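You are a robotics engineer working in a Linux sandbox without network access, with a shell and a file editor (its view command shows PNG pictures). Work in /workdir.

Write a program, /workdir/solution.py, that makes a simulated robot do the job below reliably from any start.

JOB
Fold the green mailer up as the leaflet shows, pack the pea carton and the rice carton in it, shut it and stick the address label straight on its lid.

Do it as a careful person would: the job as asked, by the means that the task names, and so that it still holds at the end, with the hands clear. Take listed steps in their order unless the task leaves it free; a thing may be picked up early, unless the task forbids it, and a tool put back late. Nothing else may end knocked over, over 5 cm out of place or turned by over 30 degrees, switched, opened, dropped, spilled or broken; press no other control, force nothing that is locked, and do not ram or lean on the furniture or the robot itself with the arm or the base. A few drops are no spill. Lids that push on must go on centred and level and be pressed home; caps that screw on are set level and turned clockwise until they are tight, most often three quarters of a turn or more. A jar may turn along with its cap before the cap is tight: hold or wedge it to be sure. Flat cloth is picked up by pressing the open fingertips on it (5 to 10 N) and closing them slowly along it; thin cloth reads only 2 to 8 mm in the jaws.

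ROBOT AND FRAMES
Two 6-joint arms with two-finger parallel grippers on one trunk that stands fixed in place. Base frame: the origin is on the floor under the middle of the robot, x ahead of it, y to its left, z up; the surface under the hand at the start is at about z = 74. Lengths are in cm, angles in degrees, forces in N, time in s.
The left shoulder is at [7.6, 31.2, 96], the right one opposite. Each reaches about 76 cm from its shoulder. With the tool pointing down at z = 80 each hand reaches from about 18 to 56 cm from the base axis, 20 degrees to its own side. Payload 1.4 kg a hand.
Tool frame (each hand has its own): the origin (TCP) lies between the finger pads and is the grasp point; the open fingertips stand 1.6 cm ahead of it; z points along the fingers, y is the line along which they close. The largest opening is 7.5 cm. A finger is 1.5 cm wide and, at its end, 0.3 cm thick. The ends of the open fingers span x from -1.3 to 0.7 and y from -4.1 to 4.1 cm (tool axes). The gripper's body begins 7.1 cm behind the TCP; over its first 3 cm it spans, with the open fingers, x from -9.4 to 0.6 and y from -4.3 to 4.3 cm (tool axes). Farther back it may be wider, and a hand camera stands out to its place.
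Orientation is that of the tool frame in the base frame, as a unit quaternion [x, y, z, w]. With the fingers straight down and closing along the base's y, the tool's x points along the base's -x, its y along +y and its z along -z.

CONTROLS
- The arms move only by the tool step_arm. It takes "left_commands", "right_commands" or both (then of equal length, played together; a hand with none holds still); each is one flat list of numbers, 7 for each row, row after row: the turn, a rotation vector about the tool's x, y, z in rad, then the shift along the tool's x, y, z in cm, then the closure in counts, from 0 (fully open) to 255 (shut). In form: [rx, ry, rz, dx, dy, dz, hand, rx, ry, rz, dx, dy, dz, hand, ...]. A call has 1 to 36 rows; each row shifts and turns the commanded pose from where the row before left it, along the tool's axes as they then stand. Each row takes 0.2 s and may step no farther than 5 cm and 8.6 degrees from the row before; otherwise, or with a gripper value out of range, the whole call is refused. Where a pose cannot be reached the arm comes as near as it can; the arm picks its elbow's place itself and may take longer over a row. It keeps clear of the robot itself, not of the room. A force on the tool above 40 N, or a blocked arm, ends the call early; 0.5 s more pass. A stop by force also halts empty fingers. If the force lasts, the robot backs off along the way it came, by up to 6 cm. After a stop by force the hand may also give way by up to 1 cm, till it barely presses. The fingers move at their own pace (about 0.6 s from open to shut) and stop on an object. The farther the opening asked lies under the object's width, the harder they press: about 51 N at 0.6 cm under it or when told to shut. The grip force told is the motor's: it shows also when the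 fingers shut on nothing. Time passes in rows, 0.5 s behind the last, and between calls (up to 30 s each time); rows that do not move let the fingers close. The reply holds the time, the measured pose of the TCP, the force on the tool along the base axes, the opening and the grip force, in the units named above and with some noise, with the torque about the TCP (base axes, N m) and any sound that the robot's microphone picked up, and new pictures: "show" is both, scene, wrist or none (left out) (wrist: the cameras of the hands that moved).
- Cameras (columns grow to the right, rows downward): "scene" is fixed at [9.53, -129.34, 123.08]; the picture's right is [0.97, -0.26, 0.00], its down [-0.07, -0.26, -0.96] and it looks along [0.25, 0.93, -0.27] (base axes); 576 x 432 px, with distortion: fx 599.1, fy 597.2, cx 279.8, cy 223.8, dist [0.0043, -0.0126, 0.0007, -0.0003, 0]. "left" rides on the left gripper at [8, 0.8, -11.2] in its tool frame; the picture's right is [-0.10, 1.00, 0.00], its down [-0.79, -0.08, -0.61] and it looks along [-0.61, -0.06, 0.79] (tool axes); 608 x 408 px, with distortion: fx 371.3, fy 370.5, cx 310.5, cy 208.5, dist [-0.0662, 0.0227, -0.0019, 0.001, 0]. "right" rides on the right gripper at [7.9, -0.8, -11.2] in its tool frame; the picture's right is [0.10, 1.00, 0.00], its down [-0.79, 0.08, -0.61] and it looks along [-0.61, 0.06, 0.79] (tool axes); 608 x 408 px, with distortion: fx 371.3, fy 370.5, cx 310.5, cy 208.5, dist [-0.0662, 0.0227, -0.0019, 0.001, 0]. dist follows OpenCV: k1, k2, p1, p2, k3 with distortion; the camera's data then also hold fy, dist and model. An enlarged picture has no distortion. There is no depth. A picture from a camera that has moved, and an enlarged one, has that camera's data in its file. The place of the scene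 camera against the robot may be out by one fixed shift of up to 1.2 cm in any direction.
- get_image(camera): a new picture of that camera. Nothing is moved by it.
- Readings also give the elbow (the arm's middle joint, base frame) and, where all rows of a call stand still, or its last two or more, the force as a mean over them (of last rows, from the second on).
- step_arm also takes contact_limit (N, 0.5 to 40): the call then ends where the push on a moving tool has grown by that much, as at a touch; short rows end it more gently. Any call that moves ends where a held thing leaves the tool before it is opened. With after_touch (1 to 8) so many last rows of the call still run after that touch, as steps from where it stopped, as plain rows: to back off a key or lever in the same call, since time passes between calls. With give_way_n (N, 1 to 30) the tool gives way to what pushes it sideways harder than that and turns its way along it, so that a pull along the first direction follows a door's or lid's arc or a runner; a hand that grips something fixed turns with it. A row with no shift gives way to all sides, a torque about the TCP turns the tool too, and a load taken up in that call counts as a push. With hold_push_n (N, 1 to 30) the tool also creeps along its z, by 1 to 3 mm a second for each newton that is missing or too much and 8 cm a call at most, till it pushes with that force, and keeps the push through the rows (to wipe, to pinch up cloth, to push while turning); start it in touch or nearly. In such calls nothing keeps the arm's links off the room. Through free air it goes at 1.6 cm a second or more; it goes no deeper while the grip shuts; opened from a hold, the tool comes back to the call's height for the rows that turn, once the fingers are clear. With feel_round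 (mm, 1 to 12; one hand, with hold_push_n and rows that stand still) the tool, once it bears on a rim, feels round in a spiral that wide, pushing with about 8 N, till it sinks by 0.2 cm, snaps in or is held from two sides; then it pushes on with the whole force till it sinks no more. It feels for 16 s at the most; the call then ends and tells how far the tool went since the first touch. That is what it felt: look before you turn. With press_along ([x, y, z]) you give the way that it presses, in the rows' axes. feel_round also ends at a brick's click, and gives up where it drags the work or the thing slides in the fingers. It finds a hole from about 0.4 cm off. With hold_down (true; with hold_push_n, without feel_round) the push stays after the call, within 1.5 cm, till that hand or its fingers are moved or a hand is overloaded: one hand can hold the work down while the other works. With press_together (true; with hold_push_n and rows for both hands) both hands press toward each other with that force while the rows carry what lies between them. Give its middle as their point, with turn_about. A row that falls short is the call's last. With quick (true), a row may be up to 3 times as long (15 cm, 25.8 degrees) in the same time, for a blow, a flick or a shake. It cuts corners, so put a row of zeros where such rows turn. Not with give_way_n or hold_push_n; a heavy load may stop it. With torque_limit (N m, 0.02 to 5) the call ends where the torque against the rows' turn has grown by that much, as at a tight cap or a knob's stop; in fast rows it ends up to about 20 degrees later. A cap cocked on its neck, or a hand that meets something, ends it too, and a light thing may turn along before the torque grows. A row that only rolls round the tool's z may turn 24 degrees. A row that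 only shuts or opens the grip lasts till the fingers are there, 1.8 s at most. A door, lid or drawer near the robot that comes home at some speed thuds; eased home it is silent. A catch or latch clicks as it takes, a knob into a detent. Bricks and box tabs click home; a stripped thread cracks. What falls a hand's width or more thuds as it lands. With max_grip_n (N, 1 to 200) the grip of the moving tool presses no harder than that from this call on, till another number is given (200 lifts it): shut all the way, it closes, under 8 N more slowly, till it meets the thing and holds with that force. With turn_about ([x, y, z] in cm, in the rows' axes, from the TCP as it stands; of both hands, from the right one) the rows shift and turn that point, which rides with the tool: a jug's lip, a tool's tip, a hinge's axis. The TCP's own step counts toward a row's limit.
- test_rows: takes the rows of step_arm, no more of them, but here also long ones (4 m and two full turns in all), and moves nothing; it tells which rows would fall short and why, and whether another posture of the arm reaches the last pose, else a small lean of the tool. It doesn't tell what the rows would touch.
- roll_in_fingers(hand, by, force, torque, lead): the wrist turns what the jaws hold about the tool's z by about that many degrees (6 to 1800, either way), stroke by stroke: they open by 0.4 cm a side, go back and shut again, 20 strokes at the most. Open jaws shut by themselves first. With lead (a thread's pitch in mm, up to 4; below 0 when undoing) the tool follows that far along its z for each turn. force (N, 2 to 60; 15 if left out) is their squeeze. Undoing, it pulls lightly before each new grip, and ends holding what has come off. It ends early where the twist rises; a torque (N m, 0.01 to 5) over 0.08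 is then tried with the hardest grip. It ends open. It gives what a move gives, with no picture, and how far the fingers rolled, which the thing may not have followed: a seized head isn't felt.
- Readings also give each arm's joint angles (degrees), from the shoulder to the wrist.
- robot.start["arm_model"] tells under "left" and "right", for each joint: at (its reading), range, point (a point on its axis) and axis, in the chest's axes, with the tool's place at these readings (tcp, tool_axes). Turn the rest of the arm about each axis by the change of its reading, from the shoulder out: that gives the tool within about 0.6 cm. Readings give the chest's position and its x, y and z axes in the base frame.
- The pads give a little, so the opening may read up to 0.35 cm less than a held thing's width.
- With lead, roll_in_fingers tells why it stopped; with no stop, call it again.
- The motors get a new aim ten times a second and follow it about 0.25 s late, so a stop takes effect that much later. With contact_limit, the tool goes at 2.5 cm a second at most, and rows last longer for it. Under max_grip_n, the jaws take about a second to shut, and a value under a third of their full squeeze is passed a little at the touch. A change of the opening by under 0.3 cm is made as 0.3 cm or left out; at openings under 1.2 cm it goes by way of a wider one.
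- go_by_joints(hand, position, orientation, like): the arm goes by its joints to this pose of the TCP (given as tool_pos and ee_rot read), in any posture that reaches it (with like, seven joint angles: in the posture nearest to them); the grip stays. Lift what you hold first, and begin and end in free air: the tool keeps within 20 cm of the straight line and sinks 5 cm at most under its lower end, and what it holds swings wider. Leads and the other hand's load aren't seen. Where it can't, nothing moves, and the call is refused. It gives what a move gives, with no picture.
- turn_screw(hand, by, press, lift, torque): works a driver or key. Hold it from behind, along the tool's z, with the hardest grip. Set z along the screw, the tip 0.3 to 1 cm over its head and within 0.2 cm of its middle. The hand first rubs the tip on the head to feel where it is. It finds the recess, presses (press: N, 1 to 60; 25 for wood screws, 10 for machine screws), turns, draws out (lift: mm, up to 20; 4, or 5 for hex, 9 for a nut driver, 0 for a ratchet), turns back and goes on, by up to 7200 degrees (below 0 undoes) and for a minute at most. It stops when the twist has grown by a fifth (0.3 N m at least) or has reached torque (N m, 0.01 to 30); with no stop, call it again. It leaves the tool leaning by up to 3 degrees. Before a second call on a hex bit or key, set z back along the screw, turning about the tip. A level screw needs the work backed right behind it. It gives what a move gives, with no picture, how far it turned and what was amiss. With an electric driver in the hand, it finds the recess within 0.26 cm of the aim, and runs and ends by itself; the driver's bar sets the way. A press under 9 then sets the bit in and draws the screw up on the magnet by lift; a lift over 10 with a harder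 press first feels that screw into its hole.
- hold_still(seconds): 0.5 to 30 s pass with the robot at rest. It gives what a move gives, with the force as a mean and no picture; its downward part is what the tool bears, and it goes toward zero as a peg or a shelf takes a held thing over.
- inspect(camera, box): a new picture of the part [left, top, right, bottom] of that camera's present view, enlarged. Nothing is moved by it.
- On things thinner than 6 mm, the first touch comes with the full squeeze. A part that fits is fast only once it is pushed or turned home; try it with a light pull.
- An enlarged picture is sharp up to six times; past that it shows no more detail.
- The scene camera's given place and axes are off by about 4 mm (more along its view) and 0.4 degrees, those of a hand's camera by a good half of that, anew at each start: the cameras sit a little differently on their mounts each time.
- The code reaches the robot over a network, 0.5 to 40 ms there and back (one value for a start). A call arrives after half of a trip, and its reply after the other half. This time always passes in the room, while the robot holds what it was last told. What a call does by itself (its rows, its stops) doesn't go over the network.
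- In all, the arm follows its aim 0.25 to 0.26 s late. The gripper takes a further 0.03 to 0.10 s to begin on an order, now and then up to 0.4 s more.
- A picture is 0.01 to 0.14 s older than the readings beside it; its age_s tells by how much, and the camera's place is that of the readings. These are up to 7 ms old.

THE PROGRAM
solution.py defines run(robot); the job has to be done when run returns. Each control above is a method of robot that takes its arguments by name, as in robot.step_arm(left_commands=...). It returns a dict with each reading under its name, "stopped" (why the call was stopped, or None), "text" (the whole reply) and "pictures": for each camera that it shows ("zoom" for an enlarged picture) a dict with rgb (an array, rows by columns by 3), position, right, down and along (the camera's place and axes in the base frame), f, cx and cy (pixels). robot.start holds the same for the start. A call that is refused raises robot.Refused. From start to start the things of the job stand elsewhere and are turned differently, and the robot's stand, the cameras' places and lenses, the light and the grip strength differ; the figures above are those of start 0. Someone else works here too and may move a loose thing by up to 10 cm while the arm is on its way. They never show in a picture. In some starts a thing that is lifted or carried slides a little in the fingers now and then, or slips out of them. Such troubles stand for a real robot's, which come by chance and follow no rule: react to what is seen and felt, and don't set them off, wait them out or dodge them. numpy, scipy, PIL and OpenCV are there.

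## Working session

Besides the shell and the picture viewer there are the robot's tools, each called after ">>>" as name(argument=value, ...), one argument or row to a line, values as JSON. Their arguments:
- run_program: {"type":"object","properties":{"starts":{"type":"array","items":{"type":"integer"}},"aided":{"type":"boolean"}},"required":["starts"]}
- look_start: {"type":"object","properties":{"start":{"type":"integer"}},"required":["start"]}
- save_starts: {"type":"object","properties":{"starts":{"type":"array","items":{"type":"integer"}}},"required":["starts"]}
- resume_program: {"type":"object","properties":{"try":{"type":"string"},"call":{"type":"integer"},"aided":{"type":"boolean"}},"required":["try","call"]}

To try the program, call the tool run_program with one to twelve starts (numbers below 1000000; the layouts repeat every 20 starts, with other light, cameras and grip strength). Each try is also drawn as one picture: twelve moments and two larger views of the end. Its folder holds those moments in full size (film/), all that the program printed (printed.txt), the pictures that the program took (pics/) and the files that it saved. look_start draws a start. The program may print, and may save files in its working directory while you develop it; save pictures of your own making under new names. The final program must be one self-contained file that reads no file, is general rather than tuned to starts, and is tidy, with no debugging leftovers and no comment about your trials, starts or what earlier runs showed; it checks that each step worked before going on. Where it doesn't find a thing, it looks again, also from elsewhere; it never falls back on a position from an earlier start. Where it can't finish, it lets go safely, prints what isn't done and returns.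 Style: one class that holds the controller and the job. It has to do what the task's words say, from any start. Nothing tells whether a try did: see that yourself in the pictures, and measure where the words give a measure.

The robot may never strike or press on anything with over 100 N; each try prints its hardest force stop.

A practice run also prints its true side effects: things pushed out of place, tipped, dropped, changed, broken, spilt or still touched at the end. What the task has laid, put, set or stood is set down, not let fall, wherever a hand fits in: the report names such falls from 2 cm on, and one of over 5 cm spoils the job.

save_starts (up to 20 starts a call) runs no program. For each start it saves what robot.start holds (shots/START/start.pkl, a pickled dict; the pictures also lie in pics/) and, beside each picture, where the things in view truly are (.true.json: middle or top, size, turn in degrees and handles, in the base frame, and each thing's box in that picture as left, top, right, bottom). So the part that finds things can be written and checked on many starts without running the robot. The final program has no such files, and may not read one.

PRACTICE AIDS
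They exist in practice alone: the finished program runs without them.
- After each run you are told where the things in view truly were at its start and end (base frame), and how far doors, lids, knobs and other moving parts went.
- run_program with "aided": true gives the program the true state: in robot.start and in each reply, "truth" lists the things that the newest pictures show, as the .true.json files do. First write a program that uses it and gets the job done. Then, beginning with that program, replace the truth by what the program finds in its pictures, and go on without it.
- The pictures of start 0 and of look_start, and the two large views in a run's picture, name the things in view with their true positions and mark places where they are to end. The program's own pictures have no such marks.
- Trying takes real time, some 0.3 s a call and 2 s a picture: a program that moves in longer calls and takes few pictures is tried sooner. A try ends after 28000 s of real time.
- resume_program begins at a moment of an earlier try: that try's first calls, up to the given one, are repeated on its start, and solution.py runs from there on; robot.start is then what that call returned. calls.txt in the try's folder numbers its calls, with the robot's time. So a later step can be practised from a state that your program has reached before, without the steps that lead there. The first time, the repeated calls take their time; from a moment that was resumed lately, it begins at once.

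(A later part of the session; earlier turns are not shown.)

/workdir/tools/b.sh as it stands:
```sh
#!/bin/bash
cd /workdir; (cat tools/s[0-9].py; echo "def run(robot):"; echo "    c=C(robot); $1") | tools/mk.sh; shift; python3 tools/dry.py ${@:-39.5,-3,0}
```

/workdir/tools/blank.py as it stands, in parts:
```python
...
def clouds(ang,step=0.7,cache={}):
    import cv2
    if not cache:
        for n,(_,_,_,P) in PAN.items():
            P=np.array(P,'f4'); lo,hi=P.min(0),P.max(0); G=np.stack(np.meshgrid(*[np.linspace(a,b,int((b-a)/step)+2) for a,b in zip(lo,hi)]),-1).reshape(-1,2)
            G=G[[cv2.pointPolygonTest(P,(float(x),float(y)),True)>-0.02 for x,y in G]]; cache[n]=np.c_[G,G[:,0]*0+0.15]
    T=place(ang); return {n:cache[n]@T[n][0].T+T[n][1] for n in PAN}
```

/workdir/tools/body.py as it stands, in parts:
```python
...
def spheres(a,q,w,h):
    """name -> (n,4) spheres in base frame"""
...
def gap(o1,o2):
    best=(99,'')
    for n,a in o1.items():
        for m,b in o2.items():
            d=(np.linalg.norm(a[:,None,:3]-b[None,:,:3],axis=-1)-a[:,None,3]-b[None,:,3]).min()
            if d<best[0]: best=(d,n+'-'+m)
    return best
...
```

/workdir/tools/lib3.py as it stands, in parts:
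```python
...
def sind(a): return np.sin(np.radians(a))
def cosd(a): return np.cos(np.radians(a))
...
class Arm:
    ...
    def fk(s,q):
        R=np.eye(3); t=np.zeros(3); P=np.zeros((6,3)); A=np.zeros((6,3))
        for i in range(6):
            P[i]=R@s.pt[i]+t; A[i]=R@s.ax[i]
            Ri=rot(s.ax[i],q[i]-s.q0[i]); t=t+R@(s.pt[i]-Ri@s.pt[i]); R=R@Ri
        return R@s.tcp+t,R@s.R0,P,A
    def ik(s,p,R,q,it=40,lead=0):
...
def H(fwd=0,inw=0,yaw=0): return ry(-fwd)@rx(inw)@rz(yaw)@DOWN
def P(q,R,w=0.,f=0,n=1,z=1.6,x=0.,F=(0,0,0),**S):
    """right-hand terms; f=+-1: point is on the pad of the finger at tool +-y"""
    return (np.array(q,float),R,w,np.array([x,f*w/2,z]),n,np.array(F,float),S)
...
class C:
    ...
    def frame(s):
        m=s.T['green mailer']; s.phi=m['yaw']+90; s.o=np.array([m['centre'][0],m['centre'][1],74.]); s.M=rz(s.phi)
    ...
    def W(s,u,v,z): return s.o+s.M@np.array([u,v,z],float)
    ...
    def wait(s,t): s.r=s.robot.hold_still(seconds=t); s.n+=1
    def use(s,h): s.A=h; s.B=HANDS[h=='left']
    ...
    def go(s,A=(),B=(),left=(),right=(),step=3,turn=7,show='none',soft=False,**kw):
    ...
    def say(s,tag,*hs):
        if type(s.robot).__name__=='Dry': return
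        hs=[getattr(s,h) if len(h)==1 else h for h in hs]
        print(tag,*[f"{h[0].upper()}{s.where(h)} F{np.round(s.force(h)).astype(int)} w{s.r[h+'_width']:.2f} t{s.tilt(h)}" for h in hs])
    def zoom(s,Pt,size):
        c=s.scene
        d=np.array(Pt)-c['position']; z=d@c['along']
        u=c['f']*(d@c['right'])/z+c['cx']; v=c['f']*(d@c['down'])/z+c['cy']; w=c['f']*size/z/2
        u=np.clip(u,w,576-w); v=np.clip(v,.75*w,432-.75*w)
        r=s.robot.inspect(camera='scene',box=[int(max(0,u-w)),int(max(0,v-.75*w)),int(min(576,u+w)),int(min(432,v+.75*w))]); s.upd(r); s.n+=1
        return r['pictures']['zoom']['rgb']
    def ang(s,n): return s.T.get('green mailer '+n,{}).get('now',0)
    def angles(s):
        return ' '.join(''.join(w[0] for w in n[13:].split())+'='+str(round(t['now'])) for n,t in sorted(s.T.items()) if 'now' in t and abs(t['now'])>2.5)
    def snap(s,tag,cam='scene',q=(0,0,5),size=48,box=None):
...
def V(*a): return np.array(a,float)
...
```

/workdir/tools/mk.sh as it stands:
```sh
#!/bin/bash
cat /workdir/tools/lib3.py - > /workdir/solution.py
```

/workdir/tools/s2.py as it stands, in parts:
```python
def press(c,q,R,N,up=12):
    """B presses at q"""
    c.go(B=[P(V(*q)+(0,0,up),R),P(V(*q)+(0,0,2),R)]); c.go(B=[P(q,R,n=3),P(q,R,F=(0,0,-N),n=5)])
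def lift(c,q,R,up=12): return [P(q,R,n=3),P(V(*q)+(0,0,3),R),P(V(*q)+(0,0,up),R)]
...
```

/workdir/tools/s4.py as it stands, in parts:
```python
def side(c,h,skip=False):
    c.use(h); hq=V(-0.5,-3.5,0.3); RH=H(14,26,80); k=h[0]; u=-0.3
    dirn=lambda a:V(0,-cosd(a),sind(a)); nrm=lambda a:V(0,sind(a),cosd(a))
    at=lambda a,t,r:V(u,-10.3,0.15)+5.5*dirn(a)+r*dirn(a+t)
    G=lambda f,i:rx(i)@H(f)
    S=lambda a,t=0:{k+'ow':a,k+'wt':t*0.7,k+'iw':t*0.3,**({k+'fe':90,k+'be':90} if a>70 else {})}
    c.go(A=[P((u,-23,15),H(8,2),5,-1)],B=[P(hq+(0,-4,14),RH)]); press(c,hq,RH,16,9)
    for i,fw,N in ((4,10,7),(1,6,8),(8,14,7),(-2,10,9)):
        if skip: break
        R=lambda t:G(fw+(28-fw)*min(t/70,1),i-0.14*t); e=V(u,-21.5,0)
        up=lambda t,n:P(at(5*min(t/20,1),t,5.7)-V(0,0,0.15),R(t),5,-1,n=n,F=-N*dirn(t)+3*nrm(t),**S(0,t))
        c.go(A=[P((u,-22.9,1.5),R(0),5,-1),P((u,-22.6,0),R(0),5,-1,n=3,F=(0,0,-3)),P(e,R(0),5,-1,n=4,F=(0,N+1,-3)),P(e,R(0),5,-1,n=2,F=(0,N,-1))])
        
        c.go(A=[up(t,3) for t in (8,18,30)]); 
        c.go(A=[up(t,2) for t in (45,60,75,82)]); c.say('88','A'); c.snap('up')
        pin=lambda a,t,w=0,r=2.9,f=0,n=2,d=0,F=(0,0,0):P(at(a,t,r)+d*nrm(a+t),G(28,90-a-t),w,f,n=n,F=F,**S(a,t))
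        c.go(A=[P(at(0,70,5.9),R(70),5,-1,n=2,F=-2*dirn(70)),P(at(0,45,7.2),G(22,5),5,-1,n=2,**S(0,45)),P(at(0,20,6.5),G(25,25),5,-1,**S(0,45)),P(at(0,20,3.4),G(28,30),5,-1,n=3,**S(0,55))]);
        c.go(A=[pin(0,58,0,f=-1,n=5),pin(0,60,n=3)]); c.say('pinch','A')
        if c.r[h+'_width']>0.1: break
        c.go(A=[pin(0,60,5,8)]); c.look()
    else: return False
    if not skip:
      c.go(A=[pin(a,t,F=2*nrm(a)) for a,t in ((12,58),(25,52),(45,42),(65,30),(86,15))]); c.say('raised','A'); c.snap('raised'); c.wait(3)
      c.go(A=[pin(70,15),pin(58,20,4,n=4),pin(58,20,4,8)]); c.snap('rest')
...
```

View /workdir/runs/049_start0/sheet.png

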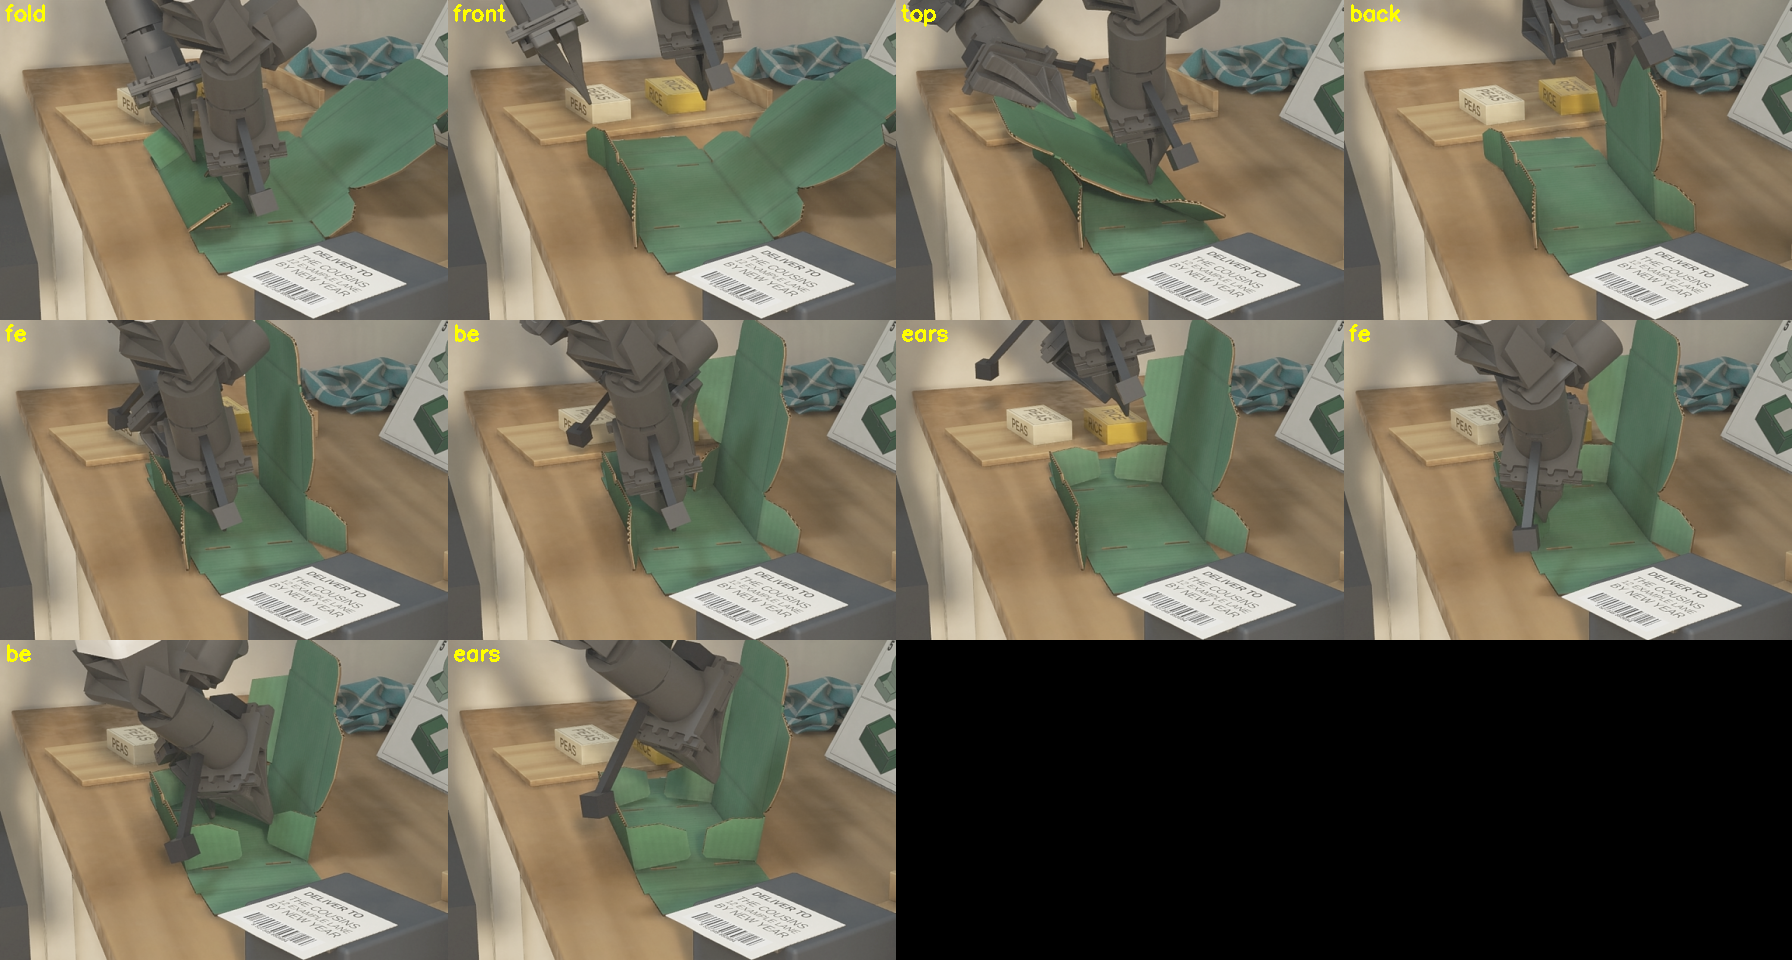

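```bash
cd /workdir; ls start0/pics
```

```text
000_left.json
000_left.png
000_right.json
000_right.png
000_scene.json
000_scene.png
```

```bash
cd /workdir && cat tools/dry.py tools/blank.py; wc tools/*.py
```

```text
"""dry.py x,y,phi[,key=angle..] : kinematic dry run of solution.py"""
import sys,pickle,importlib.util; sys.path.insert(0,'/workdir/tools')
from body import *
from blank import clouds
from scipy.spatial import cKDTree
class Dry:
    class Refused(Exception): pass
    def __init__(s,x,y,phi=0):
        s.start=pickle.load(open('/workdir/shots/9/start.pkl','rb')); s.want={}; s.ang={}; s.worst={}; s.a0={}; s.k=0
        s.truth=[dict(name='green mailer',centre=[x,y,74.1],yaw=phi-90,tilt=0)]+[dict(name=n,centre=c,yaw=w) for n,c,w in (('pea carton',[40,35,76.3],-80),('rice carton',[51,36,76.3],-85),('address label',[38,-44,82.4],-80))]
        s.A={h:Arm(s.start,h) for h in ('left','right')}; s.q={h:a.q0 for h,a in s.A.items()}; s.w={h:7.5 for h in s.A}; s.t=0; s.n=0
        s.c={h:(np.array(s.start[h+'_tool_pos']),Rot.from_quat(s.start[h+'_ee_rot']).as_matrix()) for h in s.A}
    def reply(s):
        r=dict(s.start,truth=s.truth,text='',stopped=None,clock=s.t)
        for h in s.A: c=s.A[h].fk(s.want[h]) if h in s.want else s.c[h]; r[h+'_tool_pos']=c[0]; r[h+'_ee_rot']=Rot.from_matrix(c[1]).as_quat(); r[h+'_width']=max(s.w[h],0.26); r[h+'_grasp_force']=0
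        return r
    def get_image(s,**k): return dict(s.reply(),pictures=s.start['pictures'])
    def hold_still(s,seconds): s.t+=seconds; return s.reply()
    def note(s,key,v,lim,txt):
        if v<lim and v<s.worst.get(key,(1e9,))[0]: s.worst[key]=(v,txt)
    def check(s,c,seg,f):
        tgt={}; [tgt.update(b.get('S',{})) for a,b,rv in seg.values()]
        ang=dict(s.ang,**{k:s.ang.get(k,0)+f*(v-s.ang.get(k,0)) for k,v in tgt.items()}); s.k+=1
        if f==1: s.ang=ang
        elif s.k%2: return
        S={h:spheres(s.A[h],c.q[h],seg[h][0]['w']+f*(seg[h][1]['w']-seg[h][0]['w']) if h in seg else c.t[h]['w'],h) for h in s.A}
        g=gap(*S.values()); s.note('touch',g[0],1.5,g[1]+f' r{s.k}'); Cl=clouds(ang); names=sum([[n]*len(v) for n,v in Cl.items()],[]); tree=cKDTree(np.vstack(list(Cl.values()))@c.M.T+c.o)
        for h in S:
            for part,sp in S[h].items():
                if part=='finger': sp=sp[sp[:,3]>0.75]
                d,i=tree.query(sp[:,:3]); d=d-sp[:,3]-0.15; j=d.argmin(); s.note(h[0].upper()+':'+names[i[j]],d[j],0.5,f'{part} r{s.k}')
                s.note(h[0].upper()+':table',(sp[:,2]-sp[:,3]).min()-74,1,f'{part} r{s.k}')
    def step_arm(s,left_commands=None,right_commands=None,**k):
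        rows={h:np.reshape(v,(-1,7)) for h,v in (('left',left_commands),('right',right_commands)) if v}; s.n+=1
        n=len(next(iter(rows.values()))); s.t+=0.2*n+0.5
        for i in range(n):
            for h,v in rows.items():
                p,R=s.c[h]; s.c[h]=(p+R@v[i,3:6],R@Rot.from_rotvec(v[i,:3]).as_matrix()); s.w[h]=7.5*(1-v[i,6]/255); q=s.q[h]
                s.q[h],e,m=s.A[h].ik(*s.c[h],q); s.note(h+' ik',-e,-0.1,f'r{i}'); s.note(h+' joint',m.min(),1.5,f'j{m.argmin()+1} r{i}'); d=np.degrees(abs(s.q[h]-q)); s.note(h+' speed',-d.max(),-16,f'j{d.argmax()+1} r{i}')
            if i%2 and i<n-1: continue
            S={h:spheres(s.A[h],s.q[h],s.w[h],h) for h in s.A}
            g=gap(*[{k:v for k,v in S[h].items() if k in('wrist','m5','m4','fore')} for h in S]); s.note('arms',g[0],3,g[1]+f' r{i}')
            for h in rows:
                g=boxgap(S[h],np.array([5,0,82.5]),np.eye(3),np.array([12,45,2.5]),('upper','fore')); s.note(h+' platform',g[0],1.2,g[1]+f' r{i}')
        if s.worst: print(f'  call {s.n}/{s.k}:','; '.join(f'{k} {v:.1f} {t}' for k,(v,t) in s.worst.items()))
        s.worst={}; s.k=0
        return s.reply()
if __name__=='__main__':
    sp=importlib.util.spec_from_file_location('sol','/workdir/solution.py'); m=importlib.util.module_from_spec(sp); sp.loader.exec_module(m)
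    for a in sys.argv[1:]:
        print('==',a); d=Dry(*map(float,a.split(','))); m.run(d); print('t',round(d.t))
import numpy as np
from scipy.spatial.transform import Rotation as Rot
def turn(axis,a): return Rot.from_rotvec(np.radians(a)*np.array(axis,float)).as_matrix()
mir=lambda P:[(u,-v) for u,v in P[::-1]]
# name: parent, hinge point, axis, outline (flat coords)
PAN={'base':(None,(6.15,0),(0,1,0),[(-6.15,-10.3),(6.15,-10.3),(6.15,10.3),(-6.15,10.3)]),
 'fw':('base',(-6.15,0),(0,1,0),[(-11.48,-10),(-6.15,-10),(-6.15,10),(-11.48,10)]),
 'bw':('base',(6.15,0),(0,-1,0),[(6.15,-10),(11.5,-10),(11.5,10),(6.15,10)]),
 'lid':('bw',(11.5,0),(0,-1,0),[(11.5,-9.3),(23.5,-9.3),(23.5,9.3),(11.5,9.3)]),
 'tf':('lid',(23.5,0),(0,-1,0),(lambda P:P+mir(P))([(28.15,6.65),(27.42,8.2),(26.1,8.75),(23.5,8.78)]))}
for k,g in (('l',1),('r',-1)):
    m=lambda P:[(u,v*g) for u,v in P]; ear=[(6.45,10),(11.26,10),(11.05,13.3),(9.7,15.78),(6.5,15.79)]
    PAN[k+'be']=('bw',(0,10*g),(g,0,0),m(ear)); PAN[k+'fe']=('fw',(0,10*g),(g,0,0),m([(-u,v) for u,v in ear]))
    PAN[k+'ow']=('base',(0,10.3*g),(g,0,0),m([(-6.2,10.3),(6.2,10.3),(6.2,15.7),(-6.2,15.7)]))
    PAN[k+'wt']=(k+'ow',(0,15.7*g),(g,0,0),m([(-5.88,15.7),(5.88,15.7),(5.86,16.3),(-5.86,16.3)]))
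    PAN[k+'iw']=(k+'wt',(0,16.3*g),(g,0,0),m([(-5.86,16.3),(5.86,16.3),(5.58,21.5),(-5.58,21.5)]))
    PAN[k+'lw']=('lid',(0,9.3*g),(g,0,0),m([(11.82,9.3),(22.8,9.3),(21.26,13.6),(16.76,13.6),(14.15,12.27),(12.36,10.73)]))
def place(ang):
    T={None:(np.eye(3),np.zeros(3))}
    for n,(par,pt,ax,_) in PAN.items():
        R0,t0=T[par]; a=ang.get(n,ang.get(n[1:],0) if n[0] in 'lr' and n!='lid' else 0); R=turn(ax,a); p=np.array([*pt,0.15]); T[n]=(R0@R,t0+R0@(p-R@p))
    return T
def clouds(ang,step=0.7,cache={}):
    import cv2
    if not cache:
        for n,(_,_,_,P) in PAN.items():
            P=np.array(P,'f4'); lo,hi=P.min(0),P.max(0); G=np.stack(np.meshgrid(*[np.linspace(a,b,int((b-a)/step)+2) for a,b in zip(lo,hi)]),-1).reshape(-1,2)
            G=G[[cv2.pointPolygonTest(P,(float(x),float(y)),True)>-0.02 for x,y in G]]; cache[n]=np.c_[G,G[:,0]*0+0.15]
    T=place(ang); return {n:cache[n]@T[n][0].T+T[n][1] for n in PAN}
   29   109  2074 tools/blank.py
   36   108  1834 tools/body.py
   51   257  3841 tools/dry.py
   18    80  1058 tools/ev.py
   15    46  1093 tools/geo.py
   16    49   805 tools/grip.py
   34    84  1648 tools/kin.py
   69   239  3719 tools/lib0.py
  115   409  6436 tools/lib1.py
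  145   573  8666 tools/lib2.py
  165   682 10633 tools/lib3.py
   26    78  1519 tools/maps.py
   39    87  2116 tools/ortho0.py
    6    19   276 tools/r1.py
   39   157  2793 tools/s0.py
   50   156  3874 tools/s1.py
   27    80  2028 tools/s2.py
   15    54  1434 tools/s3.py
   33   100  2569 tools/s4.py
   12    34   791 tools/tv.py
  940  3401 59207 total
```

```bash
cd /workdir && cat tools/body.py tools/kin.py
```

```text
import numpy as np
from kin import *
def line(a,b,r,n): return [(*(np.array(a)+(np.array(b)-np.array(a))*t),r) for t in np.linspace(0,1,n)]
def spheres(a,q,w,h):
    """name -> (n,4) spheres in base frame"""
    p,R,P,A=a.fk(q); o={}
    def tool(n,L): L=np.array(L,float); o[n]=np.c_[L[:,:3]@R.T+p,L[:,3]]
    f=[]
    for s in (1,-1):
        y=lambda t:s*(w/2+t)
        f+=line((0.3,y(.15),1.3),(-0.4,y(1),-5.5),0,6)+line((-0.4,y(.15),1.3),(-8.4,y(1),-5.5),0,8)+line((0,y(.15),1.3),(-4.4,y(1),-5.5),0,6)
    f=np.array(f); f[:,3]=0.3+(1.3-f[:,2])/6.8*0.7; tool('finger',f)
    tool('body',[(x,y,-7.5,1.5) for x in np.linspace(-8.2,-0.6,5) for y in np.linspace(-3.2,3.2,4)]+[(-8,0,-10,1.4)])
    tool('wrist',line((-4.4,0,-10),(-4.4,0,-17),2.9,5))
    cy=0.8 if h=='left' else -0.8
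    tool('cam',[(8,cy,-11.2,1.7)]+line((-1,0,-11.5),(7,cy,-11.3),0.6,6))
    c=P[4]+A[4]*3.95; up=(P[3]-c); up-=A[3]*(up@A[3]); up/=np.linalg.norm(up)
    o['m5']=np.array(line(c-A[4]*4,c-A[4]*6.3,3.2,3)+line(c-A[4]*4+up*2,c-A[4]*6+up*2,2.4,2)+line(c+up*3.5,c+up*3.5+A[4]*2,2.2,2))
    o['m4']=np.array(line(P[3]-A[3]*1.2,P[3]+A[3]*1.2,3.5,3))
    d=P[3]-P[2]; d/=np.linalg.norm(d); n=np.cross(A[3],d); n*=np.sign(n[2])
    o['fore']=np.array(line(P[3]-d*4,P[2]+n*4,3.5,9)); o['upper']=np.array(line(P[1],P[2],3.7,8))
    return o
def gap(o1,o2):
    best=(99,'')
    for n,a in o1.items():
        for m,b in o2.items():
            d=(np.linalg.norm(a[:,None,:3]-b[None,:,:3],axis=-1)-a[:,None,3]-b[None,:,3]).min()
            if d<best[0]: best=(d,n+'-'+m)
    return best
def boxgap(o,c,R,half,skip=()):
    best=(99,'')
    for n,a in o.items():
        if n in skip: continue
        d=np.abs((a[:,:3]-c)@R)-half; d=(np.linalg.norm(np.maximum(d,0),axis=1)+np.minimum(d.max(1),0)-a[:,3]).min()
        if d<best[0]: best=(d,n)
    return best
import numpy as np
from scipy.spatial.transform import Rotation as Rot
def rot(axis,a):
    x,y,z=axis; c,s=np.cos(a),np.sin(a); C=1-c
    return np.array([[c+x*x*C,x*y*C-z*s,x*z*C+y*s],[y*x*C+z*s,c+y*y*C,y*z*C-x*s],[z*x*C-y*s,z*y*C+x*s,c+z*z*C]])
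def logm(R):
    w=0.5*np.array([R[2,1]-R[1,2],R[0,2]-R[2,0],R[1,0]-R[0,1]]); s=np.linalg.norm(w); c=(np.trace(R)-1)/2
    if s<1e-7: return w if c>0 else Rot.from_matrix(R).as_rotvec()
    return w*np.arctan2(s,c)/s
class Arm:
    def __init__(s,start,h):
        m=start['arm_model'][h]; k=[0,1,3,4,5,6]; s.k=k
        c=np.array(start['chest position'])
        s.q0=np.radians(np.array(m['at'])[k]); s.rng=np.radians(np.array(m['range'])[k])
        s.pt=np.array(m['point'])[k]+c; s.ax=np.array(m['axis'])[k]; s.ax/=np.linalg.norm(s.ax,axis=1)[:,None]
        s.tcp=np.array(m['tcp'])+c; s.R0=Rot.from_matrix(np.array(m['tool_axes']).T).as_matrix()
    def fk(s,q):
        R=np.eye(3); t=np.zeros(3); P=np.zeros((6,3)); A=np.zeros((6,3))
        for i in range(6):
            P[i]=R@s.pt[i]+t; A[i]=R@s.ax[i]
            Ri=rot(s.ax[i],q[i]-s.q0[i]); t=t+R@(s.pt[i]-Ri@s.pt[i]); R=R@Ri
        return R@s.tcp+t,R@s.R0,P,A
    def ik(s,p,R,q,it=40):
        q=q.copy()
        for _ in range(it):
            p1,R1,P,A=s.fk(q)
            e=np.r_[p-p1,15*logm(R@R1.T)]
            if e@e<1e-4: break
            J=np.vstack([np.cross(A,p1-P).T,15*A.T])
            dq=np.linalg.solve(J.T@J+1.0*np.eye(6),J.T@e)
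            q=q+dq*min(1,0.4/np.abs(dq).max())
            q[2]=np.clip(q[2],-0.1,3.1)
        mar=np.degrees(np.minimum(q-s.rng[:,0],s.rng[:,1]-q))
        return q,np.sqrt(e@e),mar
```

```bash
cd /workdir && cat > tools/opt.py <<'EOF'
"""orientation search: clearance of the hand from the blank, reach, gap to the other arm (right-hand terms)"""
import sys,pickle,itertools; sys.path.insert(0,'/workdir/tools')
from body import *
from blank import clouds
from scipy.spatial import cKDTree
from lib3 import H,MIR,V,sind,cosd,rx,ry,rz
st=pickle.load(open('/workdir/shots/9/start.pkl','rb')); AR=Arm(st,'right'); AL=Arm(st,'left')
def hand(w):
    p,R=AR.fk(AR.q0)[:2]; S=spheres(AR,AR.q0,w,'right'); a=np.vstack([S[k] for k in ('finger','body','wrist','cam')]); a[:,:3]=(a[:,:3]-p)@R; return a
def solve(q,R,off,o,arm=AR):
    p=V(*o,74)+q-R@off; j,e,m=arm.ik(p,R,arm.q0); return j,(m-V(2,2,14,2,2,2)).min() if e<0.1 else -9
def search(q,shapes,w=0,f=0,F=range(-20,61,10),I=range(-20,71,10),Y=range(-100,111,15),places=((38.5,-8),(42,-9),(38.5,2),(41,6)),other=None,near=2.5,top=5,extra=None,quiet=False):
    hs=hand(w); off=V(0,f*w/2,1.6); d=np.linalg.norm(hs[:,:3]-off,axis=1); keep=d>near; hs=hs[keep]; d=d[keep]
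    pts=[np.vstack(list(clouds(s).values())) for s in shapes]+([extra] if extra is not None else []); tree=cKDTree(np.vstack(pts)); out=[]
    for a in itertools.product(F,I,Y):
        R=H(*a); c=(hs[:,:3]-off)@R.T+q; cl=np.minimum(tree.query(c)[0]-0.15,c[:,2])-hs[:,3]; out.append(((cl/(0.4+0.07*d)).min(),a))
    out.sort(key=lambda t:-t[0]); res=[]
    for sc,a in out[:400]:
        ok=99; g=99
        for o in places:
            j,m=solve(q,H(*a),off,o); ok=min(ok,m)
            if ok<0: break
            if other:
                R2=MIR@H(*other[1])@MIR; j2,m2=solve(MIR@V(*other[0]),R2,V(0,0,1.6),o,AL); g=min(g,gap(spheres(AR,j,w,'right'),spheres(AL,j2,0,'left'))[0])
        if ok>=0 and g>2: res.append((round(sc,1),a,int(ok),int(g)))
        if len(res)>=top: break
    if not quiet: print(np.round(q,1),*[f'{s}:{a} m{m} g{g}'.replace(', ',',') for s,a,m,g in res])
    return res
EOF
cat > /tmp/a.py <<'EOF'
import sys; sys.path.insert(0,'/workdir/tools')
from opt import *
for e in (-40,-10,20,45,70,95,120,150):
    r=4.4; d=0.8; q=V(6.4-r*sind(e)+d*cosd(e),-10-r*cosd(e)-d*sind(e),1.8)
    print(e,end=' '); search(q,[dict(bw=b,fw=92,rbe=e,rfe=-20,lfe=90,lbe=90,rlw=l) for b,l in ((86,-5),(96,5))],other=((-0.5,-5,0.3),(14,30,80)),Y=range(-100,111,20))
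EOF
time python3 /tmp/a.py
```

```text
-40 [  9.8 -12.9   1.8] 0.9:(50,50,-40) m28 g18 0.7:(40,60,-20) m20 g18 0.7:(50,40,-60) m33 g14 0.7:(50,40,-40) m33 g17 0.7:(40,50,-20) m30 g18
-10 [  8.  -14.2   1.8] 1.2:(-20,20,-100) m2 g15 1.1:(-10,50,0) m0 g18 1.1:(-20,30,-100) m3 g17 1.1:(-10,30,0) m8 g18 1.1:(-10,20,0) m8 g16
20 [  5.6 -14.4   1.8] 2.0:(-10,60,20) m5 g17 2.0:(-10,50,20) m12 g17 1.9:(-10,40,0) m15 g17 1.8:(-10,40,-20) m15 g17 1.8:(-10,50,40) m14 g17
45 [  3.9 -13.7   1.8] 2.5:(0,50,0) m33 g16 2.4:(-10,50,20) m18 g16 2.2:(0,60,20) m26 g16 2.2:(10,50,-20) m35 g16 2.1:(10,50,0) m35 g16
70 [  2.5 -12.3   1.8] 2.7:(20,50,-20) m33 g15 2.5:(30,50,-20) m31 g15 2.2:(30,40,-40) m27 g14 2.2:(10,50,-20) m35 g15 2.1:(20,40,-40) m36 g14
95 [  1.9 -10.4   1.8] 2.4:(40,30,-60) m14 g11 2.1:(50,30,-40) m8 g11 2.0:(40,40,-40) m20 g13 1.8:(30,20,-80) m12 g6 1.8:(30,30,-80) m15 g9
120 [ 2.2 -8.5  1.8] 1.6:(30,30,-80) m13 g7 1.5:(50,40,-60) m14 g11 1.5:(40,40,-60) m19 g11 1.5:(40,30,-60) m14 g9 1.4:(30,20,-80) m10 g4
150 [ 3.5 -6.6  1.8] 1.2:(60,30,-60) m2 g9 1.2:(30,30,100) m16 g2 1.0:(40,30,-80) m14 g5 0.9:(30,40,100) m15 g3 0.8:(50,40,-60) m17 g10
real	0m3.233s
user	0m3.115s
sys	0m0.131s
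```

```bash
cd /workdir && cat > /tmp/a.py <<'EOF'
import sys; sys.path.insert(0,'/workdir/tools')
from opt import *
def score(q,a,shapes):
    r=search(q,shapes,F=[a[0]],I=[a[1]],Y=[a[2]],other=((-0.5,-5,0.3),(14,30,80)),quiet=True); return r[0] if r else None
for e in (-40,-10,20,45,70,95,120,150):
    r=4.4; d=0.8; q=V(-6.4+r*sind(e)-d*cosd(e),-10-r*cosd(e)-d*sind(e),1.8); sh=[dict(bw=b,fw=90,rbe=l,rfe=e,lfe=90,lbe=90) for b,l in ((86,80),(96,95))]
    print(e,end=' '); search(q,sh,other=((-0.5,-5,0.3),(14,30,80)),Y=range(-100,111,20),top=3)
    print('    now',score(q,(np.interp(e,(0,60,140),(13,22,12)).round(),np.interp(e,(40,120),(15,40)).round(),np.interp(e,(30,140),(-50,62)).round()),sh))
for e in (-10,20,45,70,95,120,150):
    r=4.4; d=0.8; q=V(6.4-r*sind(e)+d*cosd(e),-10-r*cosd(e)-d*sind(e),1.8); sh=[dict(bw=b,fw=92,rbe=e,rfe=-20,lfe=90,lbe=90,rlw=l) for b,l in ((86,-5),(96,5))]
    print(e,score(q,tuple(np.interp(e,(35,70,100,140),x).round() for x in ((0,20,38,46),(48,48,36,32),(0,-20,-50,-62))),sh))
EOF
time python3 /tmp/a.py
```

```text
-40 [ -9.8 -12.9   1.8] 3.0:(50,-20,60) m11 g5 2.9:(50,-10,80) m0 g6 2.9:(40,-10,80) m4 g5
    now (np.float64(0.7), (np.float64(13.0), np.float64(15.0), np.float64(-50.0)), 8, 13)
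-10 [ -8.  -14.2   1.8] 2.5:(40,-10,100) m1 g6 2.4:(30,-10,100) m7 g5 2.2:(40,-10,80) m3 g5
    now (np.float64(0.8), (np.float64(13.0), np.float64(15.0), np.float64(-50.0)), 13, 14)
20 [ -5.6 -14.4   1.8] 2.2:(20,30,-80) m8 g15 2.2:(20,40,100) m3 g12 2.1:(30,0,-60) m0 g11
    now (np.float64(1.3), (np.float64(16.0), np.float64(15.0), np.float64(-50.0)), 15, 14)
45 [ -3.9 -13.7   1.8] 3.1:(30,30,-60) m8 g15 3.0:(40,30,-60) m1 g15 2.7:(30,20,-80) m3 g12
    now (np.float64(1.8), (np.float64(20.0), np.float64(17.0), np.float64(-35.0)), 17, 13)
70 [ -2.5 -12.3   1.8] 3.2:(30,40,-40) m15 g14 3.0:(40,30,-60) m4 g14 3.0:(40,40,-40) m8 g14
    now (np.float64(0.7), (np.float64(21.0), np.float64(24.0), np.float64(-9.0)), 21, 12)
95 [ -1.9 -10.4   1.8] 2.5:(40,40,-40) m10 g12 2.4:(30,40,-40) m17 g12 2.3:(40,40,-20) m10 g12
    now (np.float64(0.0), (np.float64(18.0), np.float64(32.0), np.float64(16.0)), 25, 10)
120 [-2.2 -8.5  1.8] 1.8:(0,30,-80) m9 g8 1.4:(30,40,-60) m15 g10 1.4:(10,30,-80) m8 g8
    now (np.float64(-0.3), (np.float64(14.0), np.float64(40.0), np.float64(42.0)), 26, 7)
150 [-3.5 -6.6  1.8] 1.3:(-20,30,-80) m7 g6 1.1:(-10,30,-80) m6 g6 0.8:(0,40,-60) m26 g9
    now (np.float64(0.0), (np.float64(12.0), np.float64(40.0), np.float64(62.0)), 22, 4)
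-10 (np.float64(0.8), (np.float64(0.0), np.float64(48.0), np.float64(0.0)), 24, 18)
20 (np.float64(1.7), (np.float64(0.0), np.float64(48.0), np.float64(0.0)), 29, 17)
45 (np.float64(2.3), (np.float64(6.0), np.float64(48.0), np.float64(-6.0)), 37, 16)
70 (np.float64(2.5), (np.float64(20.0), np.float64(48.0), np.float64(-20.0)), 35, 15)
95 (np.float64(1.9), (np.float64(35.0), np.float64(38.0), np.float64(-45.0)), 22, 13)
120 (np.float64(1.5), (np.float64(42.0), np.float64(34.0), np.float64(-56.0)), 15, 11)
150 (np.float64(0.4), (np.float64(46.0), np.float64(32.0), np.float64(-62.0)), 14, 8)
real	0m3.038s
user	0m3.167s
sys	0m0.055s
```

```bash
cd /workdir && cat > tools/s3.py <<'EOF'
def ears(c,h,top=150,hold=8):
    c.use(h); hq=V(-0.5,-5,0.3); RH=H(14,30,80); k=h[0]
    RB=lambda e:H(*[np.interp(e,(35,70,100,140),x) for x in ((0,20,36,40),(48,48,36,32),(0,-20,-52,-72))])
    RF=lambda e:H(*[np.interp(e,(0,70,120,150),x) for x in ((22,26,12,-4),(20,30,32,30),(-60,-65,-76,-78))])
    def ear(g,e,z=1.6,f=1.2,r=0,d=0.9,a=None):
        r=r or np.interp(e,(0,120),(3.2,4.5))
        return P((g*(6.4-r*sind(e)+d*cosd(e)),-10-r*cosd(e)-d*sind(e),z),(RB if g>0 else RF)(e),n=2,F=f*V(-g*cosd(e),sind(e),0),**{k+('be' if g>0 else 'fe'):a or max(e,0)})
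    c.go(A=[P((6,-24,12),RB(0))],B=[P(hq+(0,-4,14),RH)]); press(c,hq,RH,13,9)
    c.go(A=[P((12.3,-20,4),RB(0)),P((12.3,-12.7,1.6),RB(0))]+[ear(1,e) for e in np.linspace(0,top,8)]); c.say('be','A'); c.wait(hold)
    c.go(A=[ear(1,120,f=0),ear(1,95,f=0),ear(1,70,3,0,a=88),ear(1,60,8,0,8,a=88),P((-9,-19,9),RF(0)),P((-12.3,-13,7),RF(0)),P((-12.3,-12.7,1.6),RF(0))]); c.probe('back ear')
    c.go(A=[ear(-1,e) for e in np.linspace(0,top,8)]); c.say('fe','A'); c.snap('fe'); c.wait(hold)
    c.go(A=[ear(-1,120,f=0),ear(-1,100,2.5,0),ear(-1,80,5,0,4,a=88),ear(-1,70,10,0,7,a=88)]); c.go(B=lift(c,hq,RH)); c.probe(); c.snap('ears'); c.frame()
EOF
python3 - <<'EOF'
import re
p='/workdir/tools/lib3.py'; t=open(p).read()
t=t.replace("    def ang(s,n):","""    def probe(s,tag=''):
        if type(s.robot).__name__=='Dry': return
        s.zoom(s.W(6.15,0,3),7); s.zoom(s.W(0,10,5),16); s.zoom(s.W(-2,-9,4),14)
        if tag: print(f'[{s.n}]',tag,s.angles())
    def ang(s,n):""")
open(p,'w').write(t)
EOF
cat > tools/s5.py <<'EOF'
def pushback(c):
    c.use('right'); hq=V(1,-3.5,0.3); RH=H(14,26,80); R=H(25,15,90)
    c.go(A=[P((-9,-8,12),R)],B=[P(hq+(0,-4,14),RH)]); press(c,hq,RH,13,9)
    c.go(A=[P((-9,-5,4.2),R),P((-6.3,-5,4.2),R,n=6,F=(3,0,0))]); c.probe('pushed'); c.wait(5)
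    c.go(A=[P((-9,-5,4.2),R,n=5),P((-9,-8,12),R)]); c.probe('released')
EOF
tools/b.sh "c.use('left'); c.shape(bw=36,fw=55); front(c,158); c.shape(fw=92); stage2(c,156); c.probe('walls'); c.shape(bw=92,lw=0,llw=0,rlw=0); ears(c,'left'); ears(c,'right'); side(c,'right'); print(c.most)" 40.7,-2,-2 2>&1 | cut -c1-220 | tail -42
```

```text
== 40.7,-2,-2
139 144 149 154 159 -- fold -- front 139 144 149 154 157 -- top -- back   call 36/25: left speed -17.5 j3 r7
  call 37/24: left platform 0.9 cam r23
-- fe -- ears   call 41/20: R:tf 0.2 finger r6
  call 45/24: right platform 0.5 cam r23
-- fe -- ears   call 53/9: R:rlw -0.3 finger r9
  call 54/8: R:rlw -0.3 finger r2
-- up -- raised -- rest -- in -- 90 -- 115 -- 160   call 63/12: R:rwt 0.4 finger r12
-- shut -- open [ 9.9 17. ]
t 215
```

```bash
cd /workdir && sed -i 's/((22,26,12,-4),(20,30,32,30),(-60,-65,-76,-78))/((12,24,12,-4),(18,30,32,30),(-76,-70,-76,-78))/' tools/s3.py && sed -i 's/k=h\[0\]; u=-0.3/k=h[0]; u=-1.0/; s/fw+(28-fw)/fw+(31-fw)/; s/G(28,90-a-t)/G(31,90-a-t)/; s/G(22,5)/G(28,5)/' tools/s4.py && tools/b.sh "c.use('left'); c.shape(bw=36,fw=55); front(c,158); c.shape(fw=92); stage2(c,156); c.probe('walls'); c.shape(bw=92,lw=0,llw=0,rlw=0); ears(c,'left'); ears(c,'right'); side(c,'right'); print(c.most)" 40.7,-2,-2 38.5,-9,0 38.5,4,0 2>&1 | cut -c1-220 | tail -42
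```

```text
== 40.7,-2,-2
139 144 149 154 159 -- fold -- front 139 144 149 154 157 -- top -- back   call 36/25: left speed -17.5 j3 r7
-- fe -- ears   call 41/21: R:tf -0.0 finger r6
-- fe -- ears   call 53/9: R:rlw 0.2 finger r9
-- up -- raised -- rest -- in -- 90 -- 115 -- 160   call 63/12: R:rwt 0.4 finger r12
-- shut -- open [ 9.9 17. ]
t 216
== 38.5,-9,0
  call 5/20: left platform 0.5 body r8
139 144 149 154 159 -- fold -- front 139 144 149 154 157 -- top -- back    short left 0.0cm 3deg
-- fe -- ears   call 41/21: R:tf -0.0 finger r6
-- fe -- ears   call 53/9: R:rlw 0.2 finger r9
-- up -- raised -- rest -- in -- 90 -- 115 -- 160   call 63/12: R:rwt 0.4 finger r12
-- shut -- open [10.6 17.7]
t 216
== 38.5,4,0
139 144 149 154 159 -- fold -- front 139 144 149 154 157 -- top   call 31/14: left speed -16.4 j4 r0
-- back -- fe -- ears   call 41/21: R:tf -0.0 finger r6
  call 46/16: R:rlw 0.5 m5 r16
-- fe -- ears   call 53/9: R:rlw 0.2 finger r9
-- up -- raised -- rest -- in -- 90 -- 115 -- 160   call 63/12: R:rwt 0.4 finger r12
-- shut -- open [ 9.7 17. ]
t 216
```

```bash
cd /workdir && sed -i 's/c.go(A=\[P((6,-24,12),RB(0))\],B=\[P(hq+(0,-4,14),RH)\])/c.go(A=[P((-3,-19,14),H(14,35,40)),P((6,-24,12),RB(0))],B=[P(hq+(-2,-14,14),RH),P(hq+(0,-4,14),RH)])/' tools/s3.py && tools/b.sh "c.use('left'); c.shape(bw=36,fw=55); front(c,158); c.shape(fw=92); stage2(c,156); c.probe('walls'); c.shape(bw=92,lw=0,llw=0,rlw=0); ears(c,'left'); ears(c,'right'); side(c,'right'); print(c.most)" 40.7,-2,-2 2>&1 | cut -c1-220 | tail -42
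```

```text
== 40.7,-2,-2
139 144 149 154 159 -- fold -- front 139 144 149 154 157 -- top -- back   call 36/25: left speed -17.5 j3 r7
-- fe -- ears -- fe -- ears   call 53/9: R:rlw 0.2 finger r9
-- up -- raised -- rest -- in -- 90 -- 115 -- 160   call 63/12: R:rwt 0.4 finger r12
-- shut -- open [ 9.9 17. ]
t 218
```

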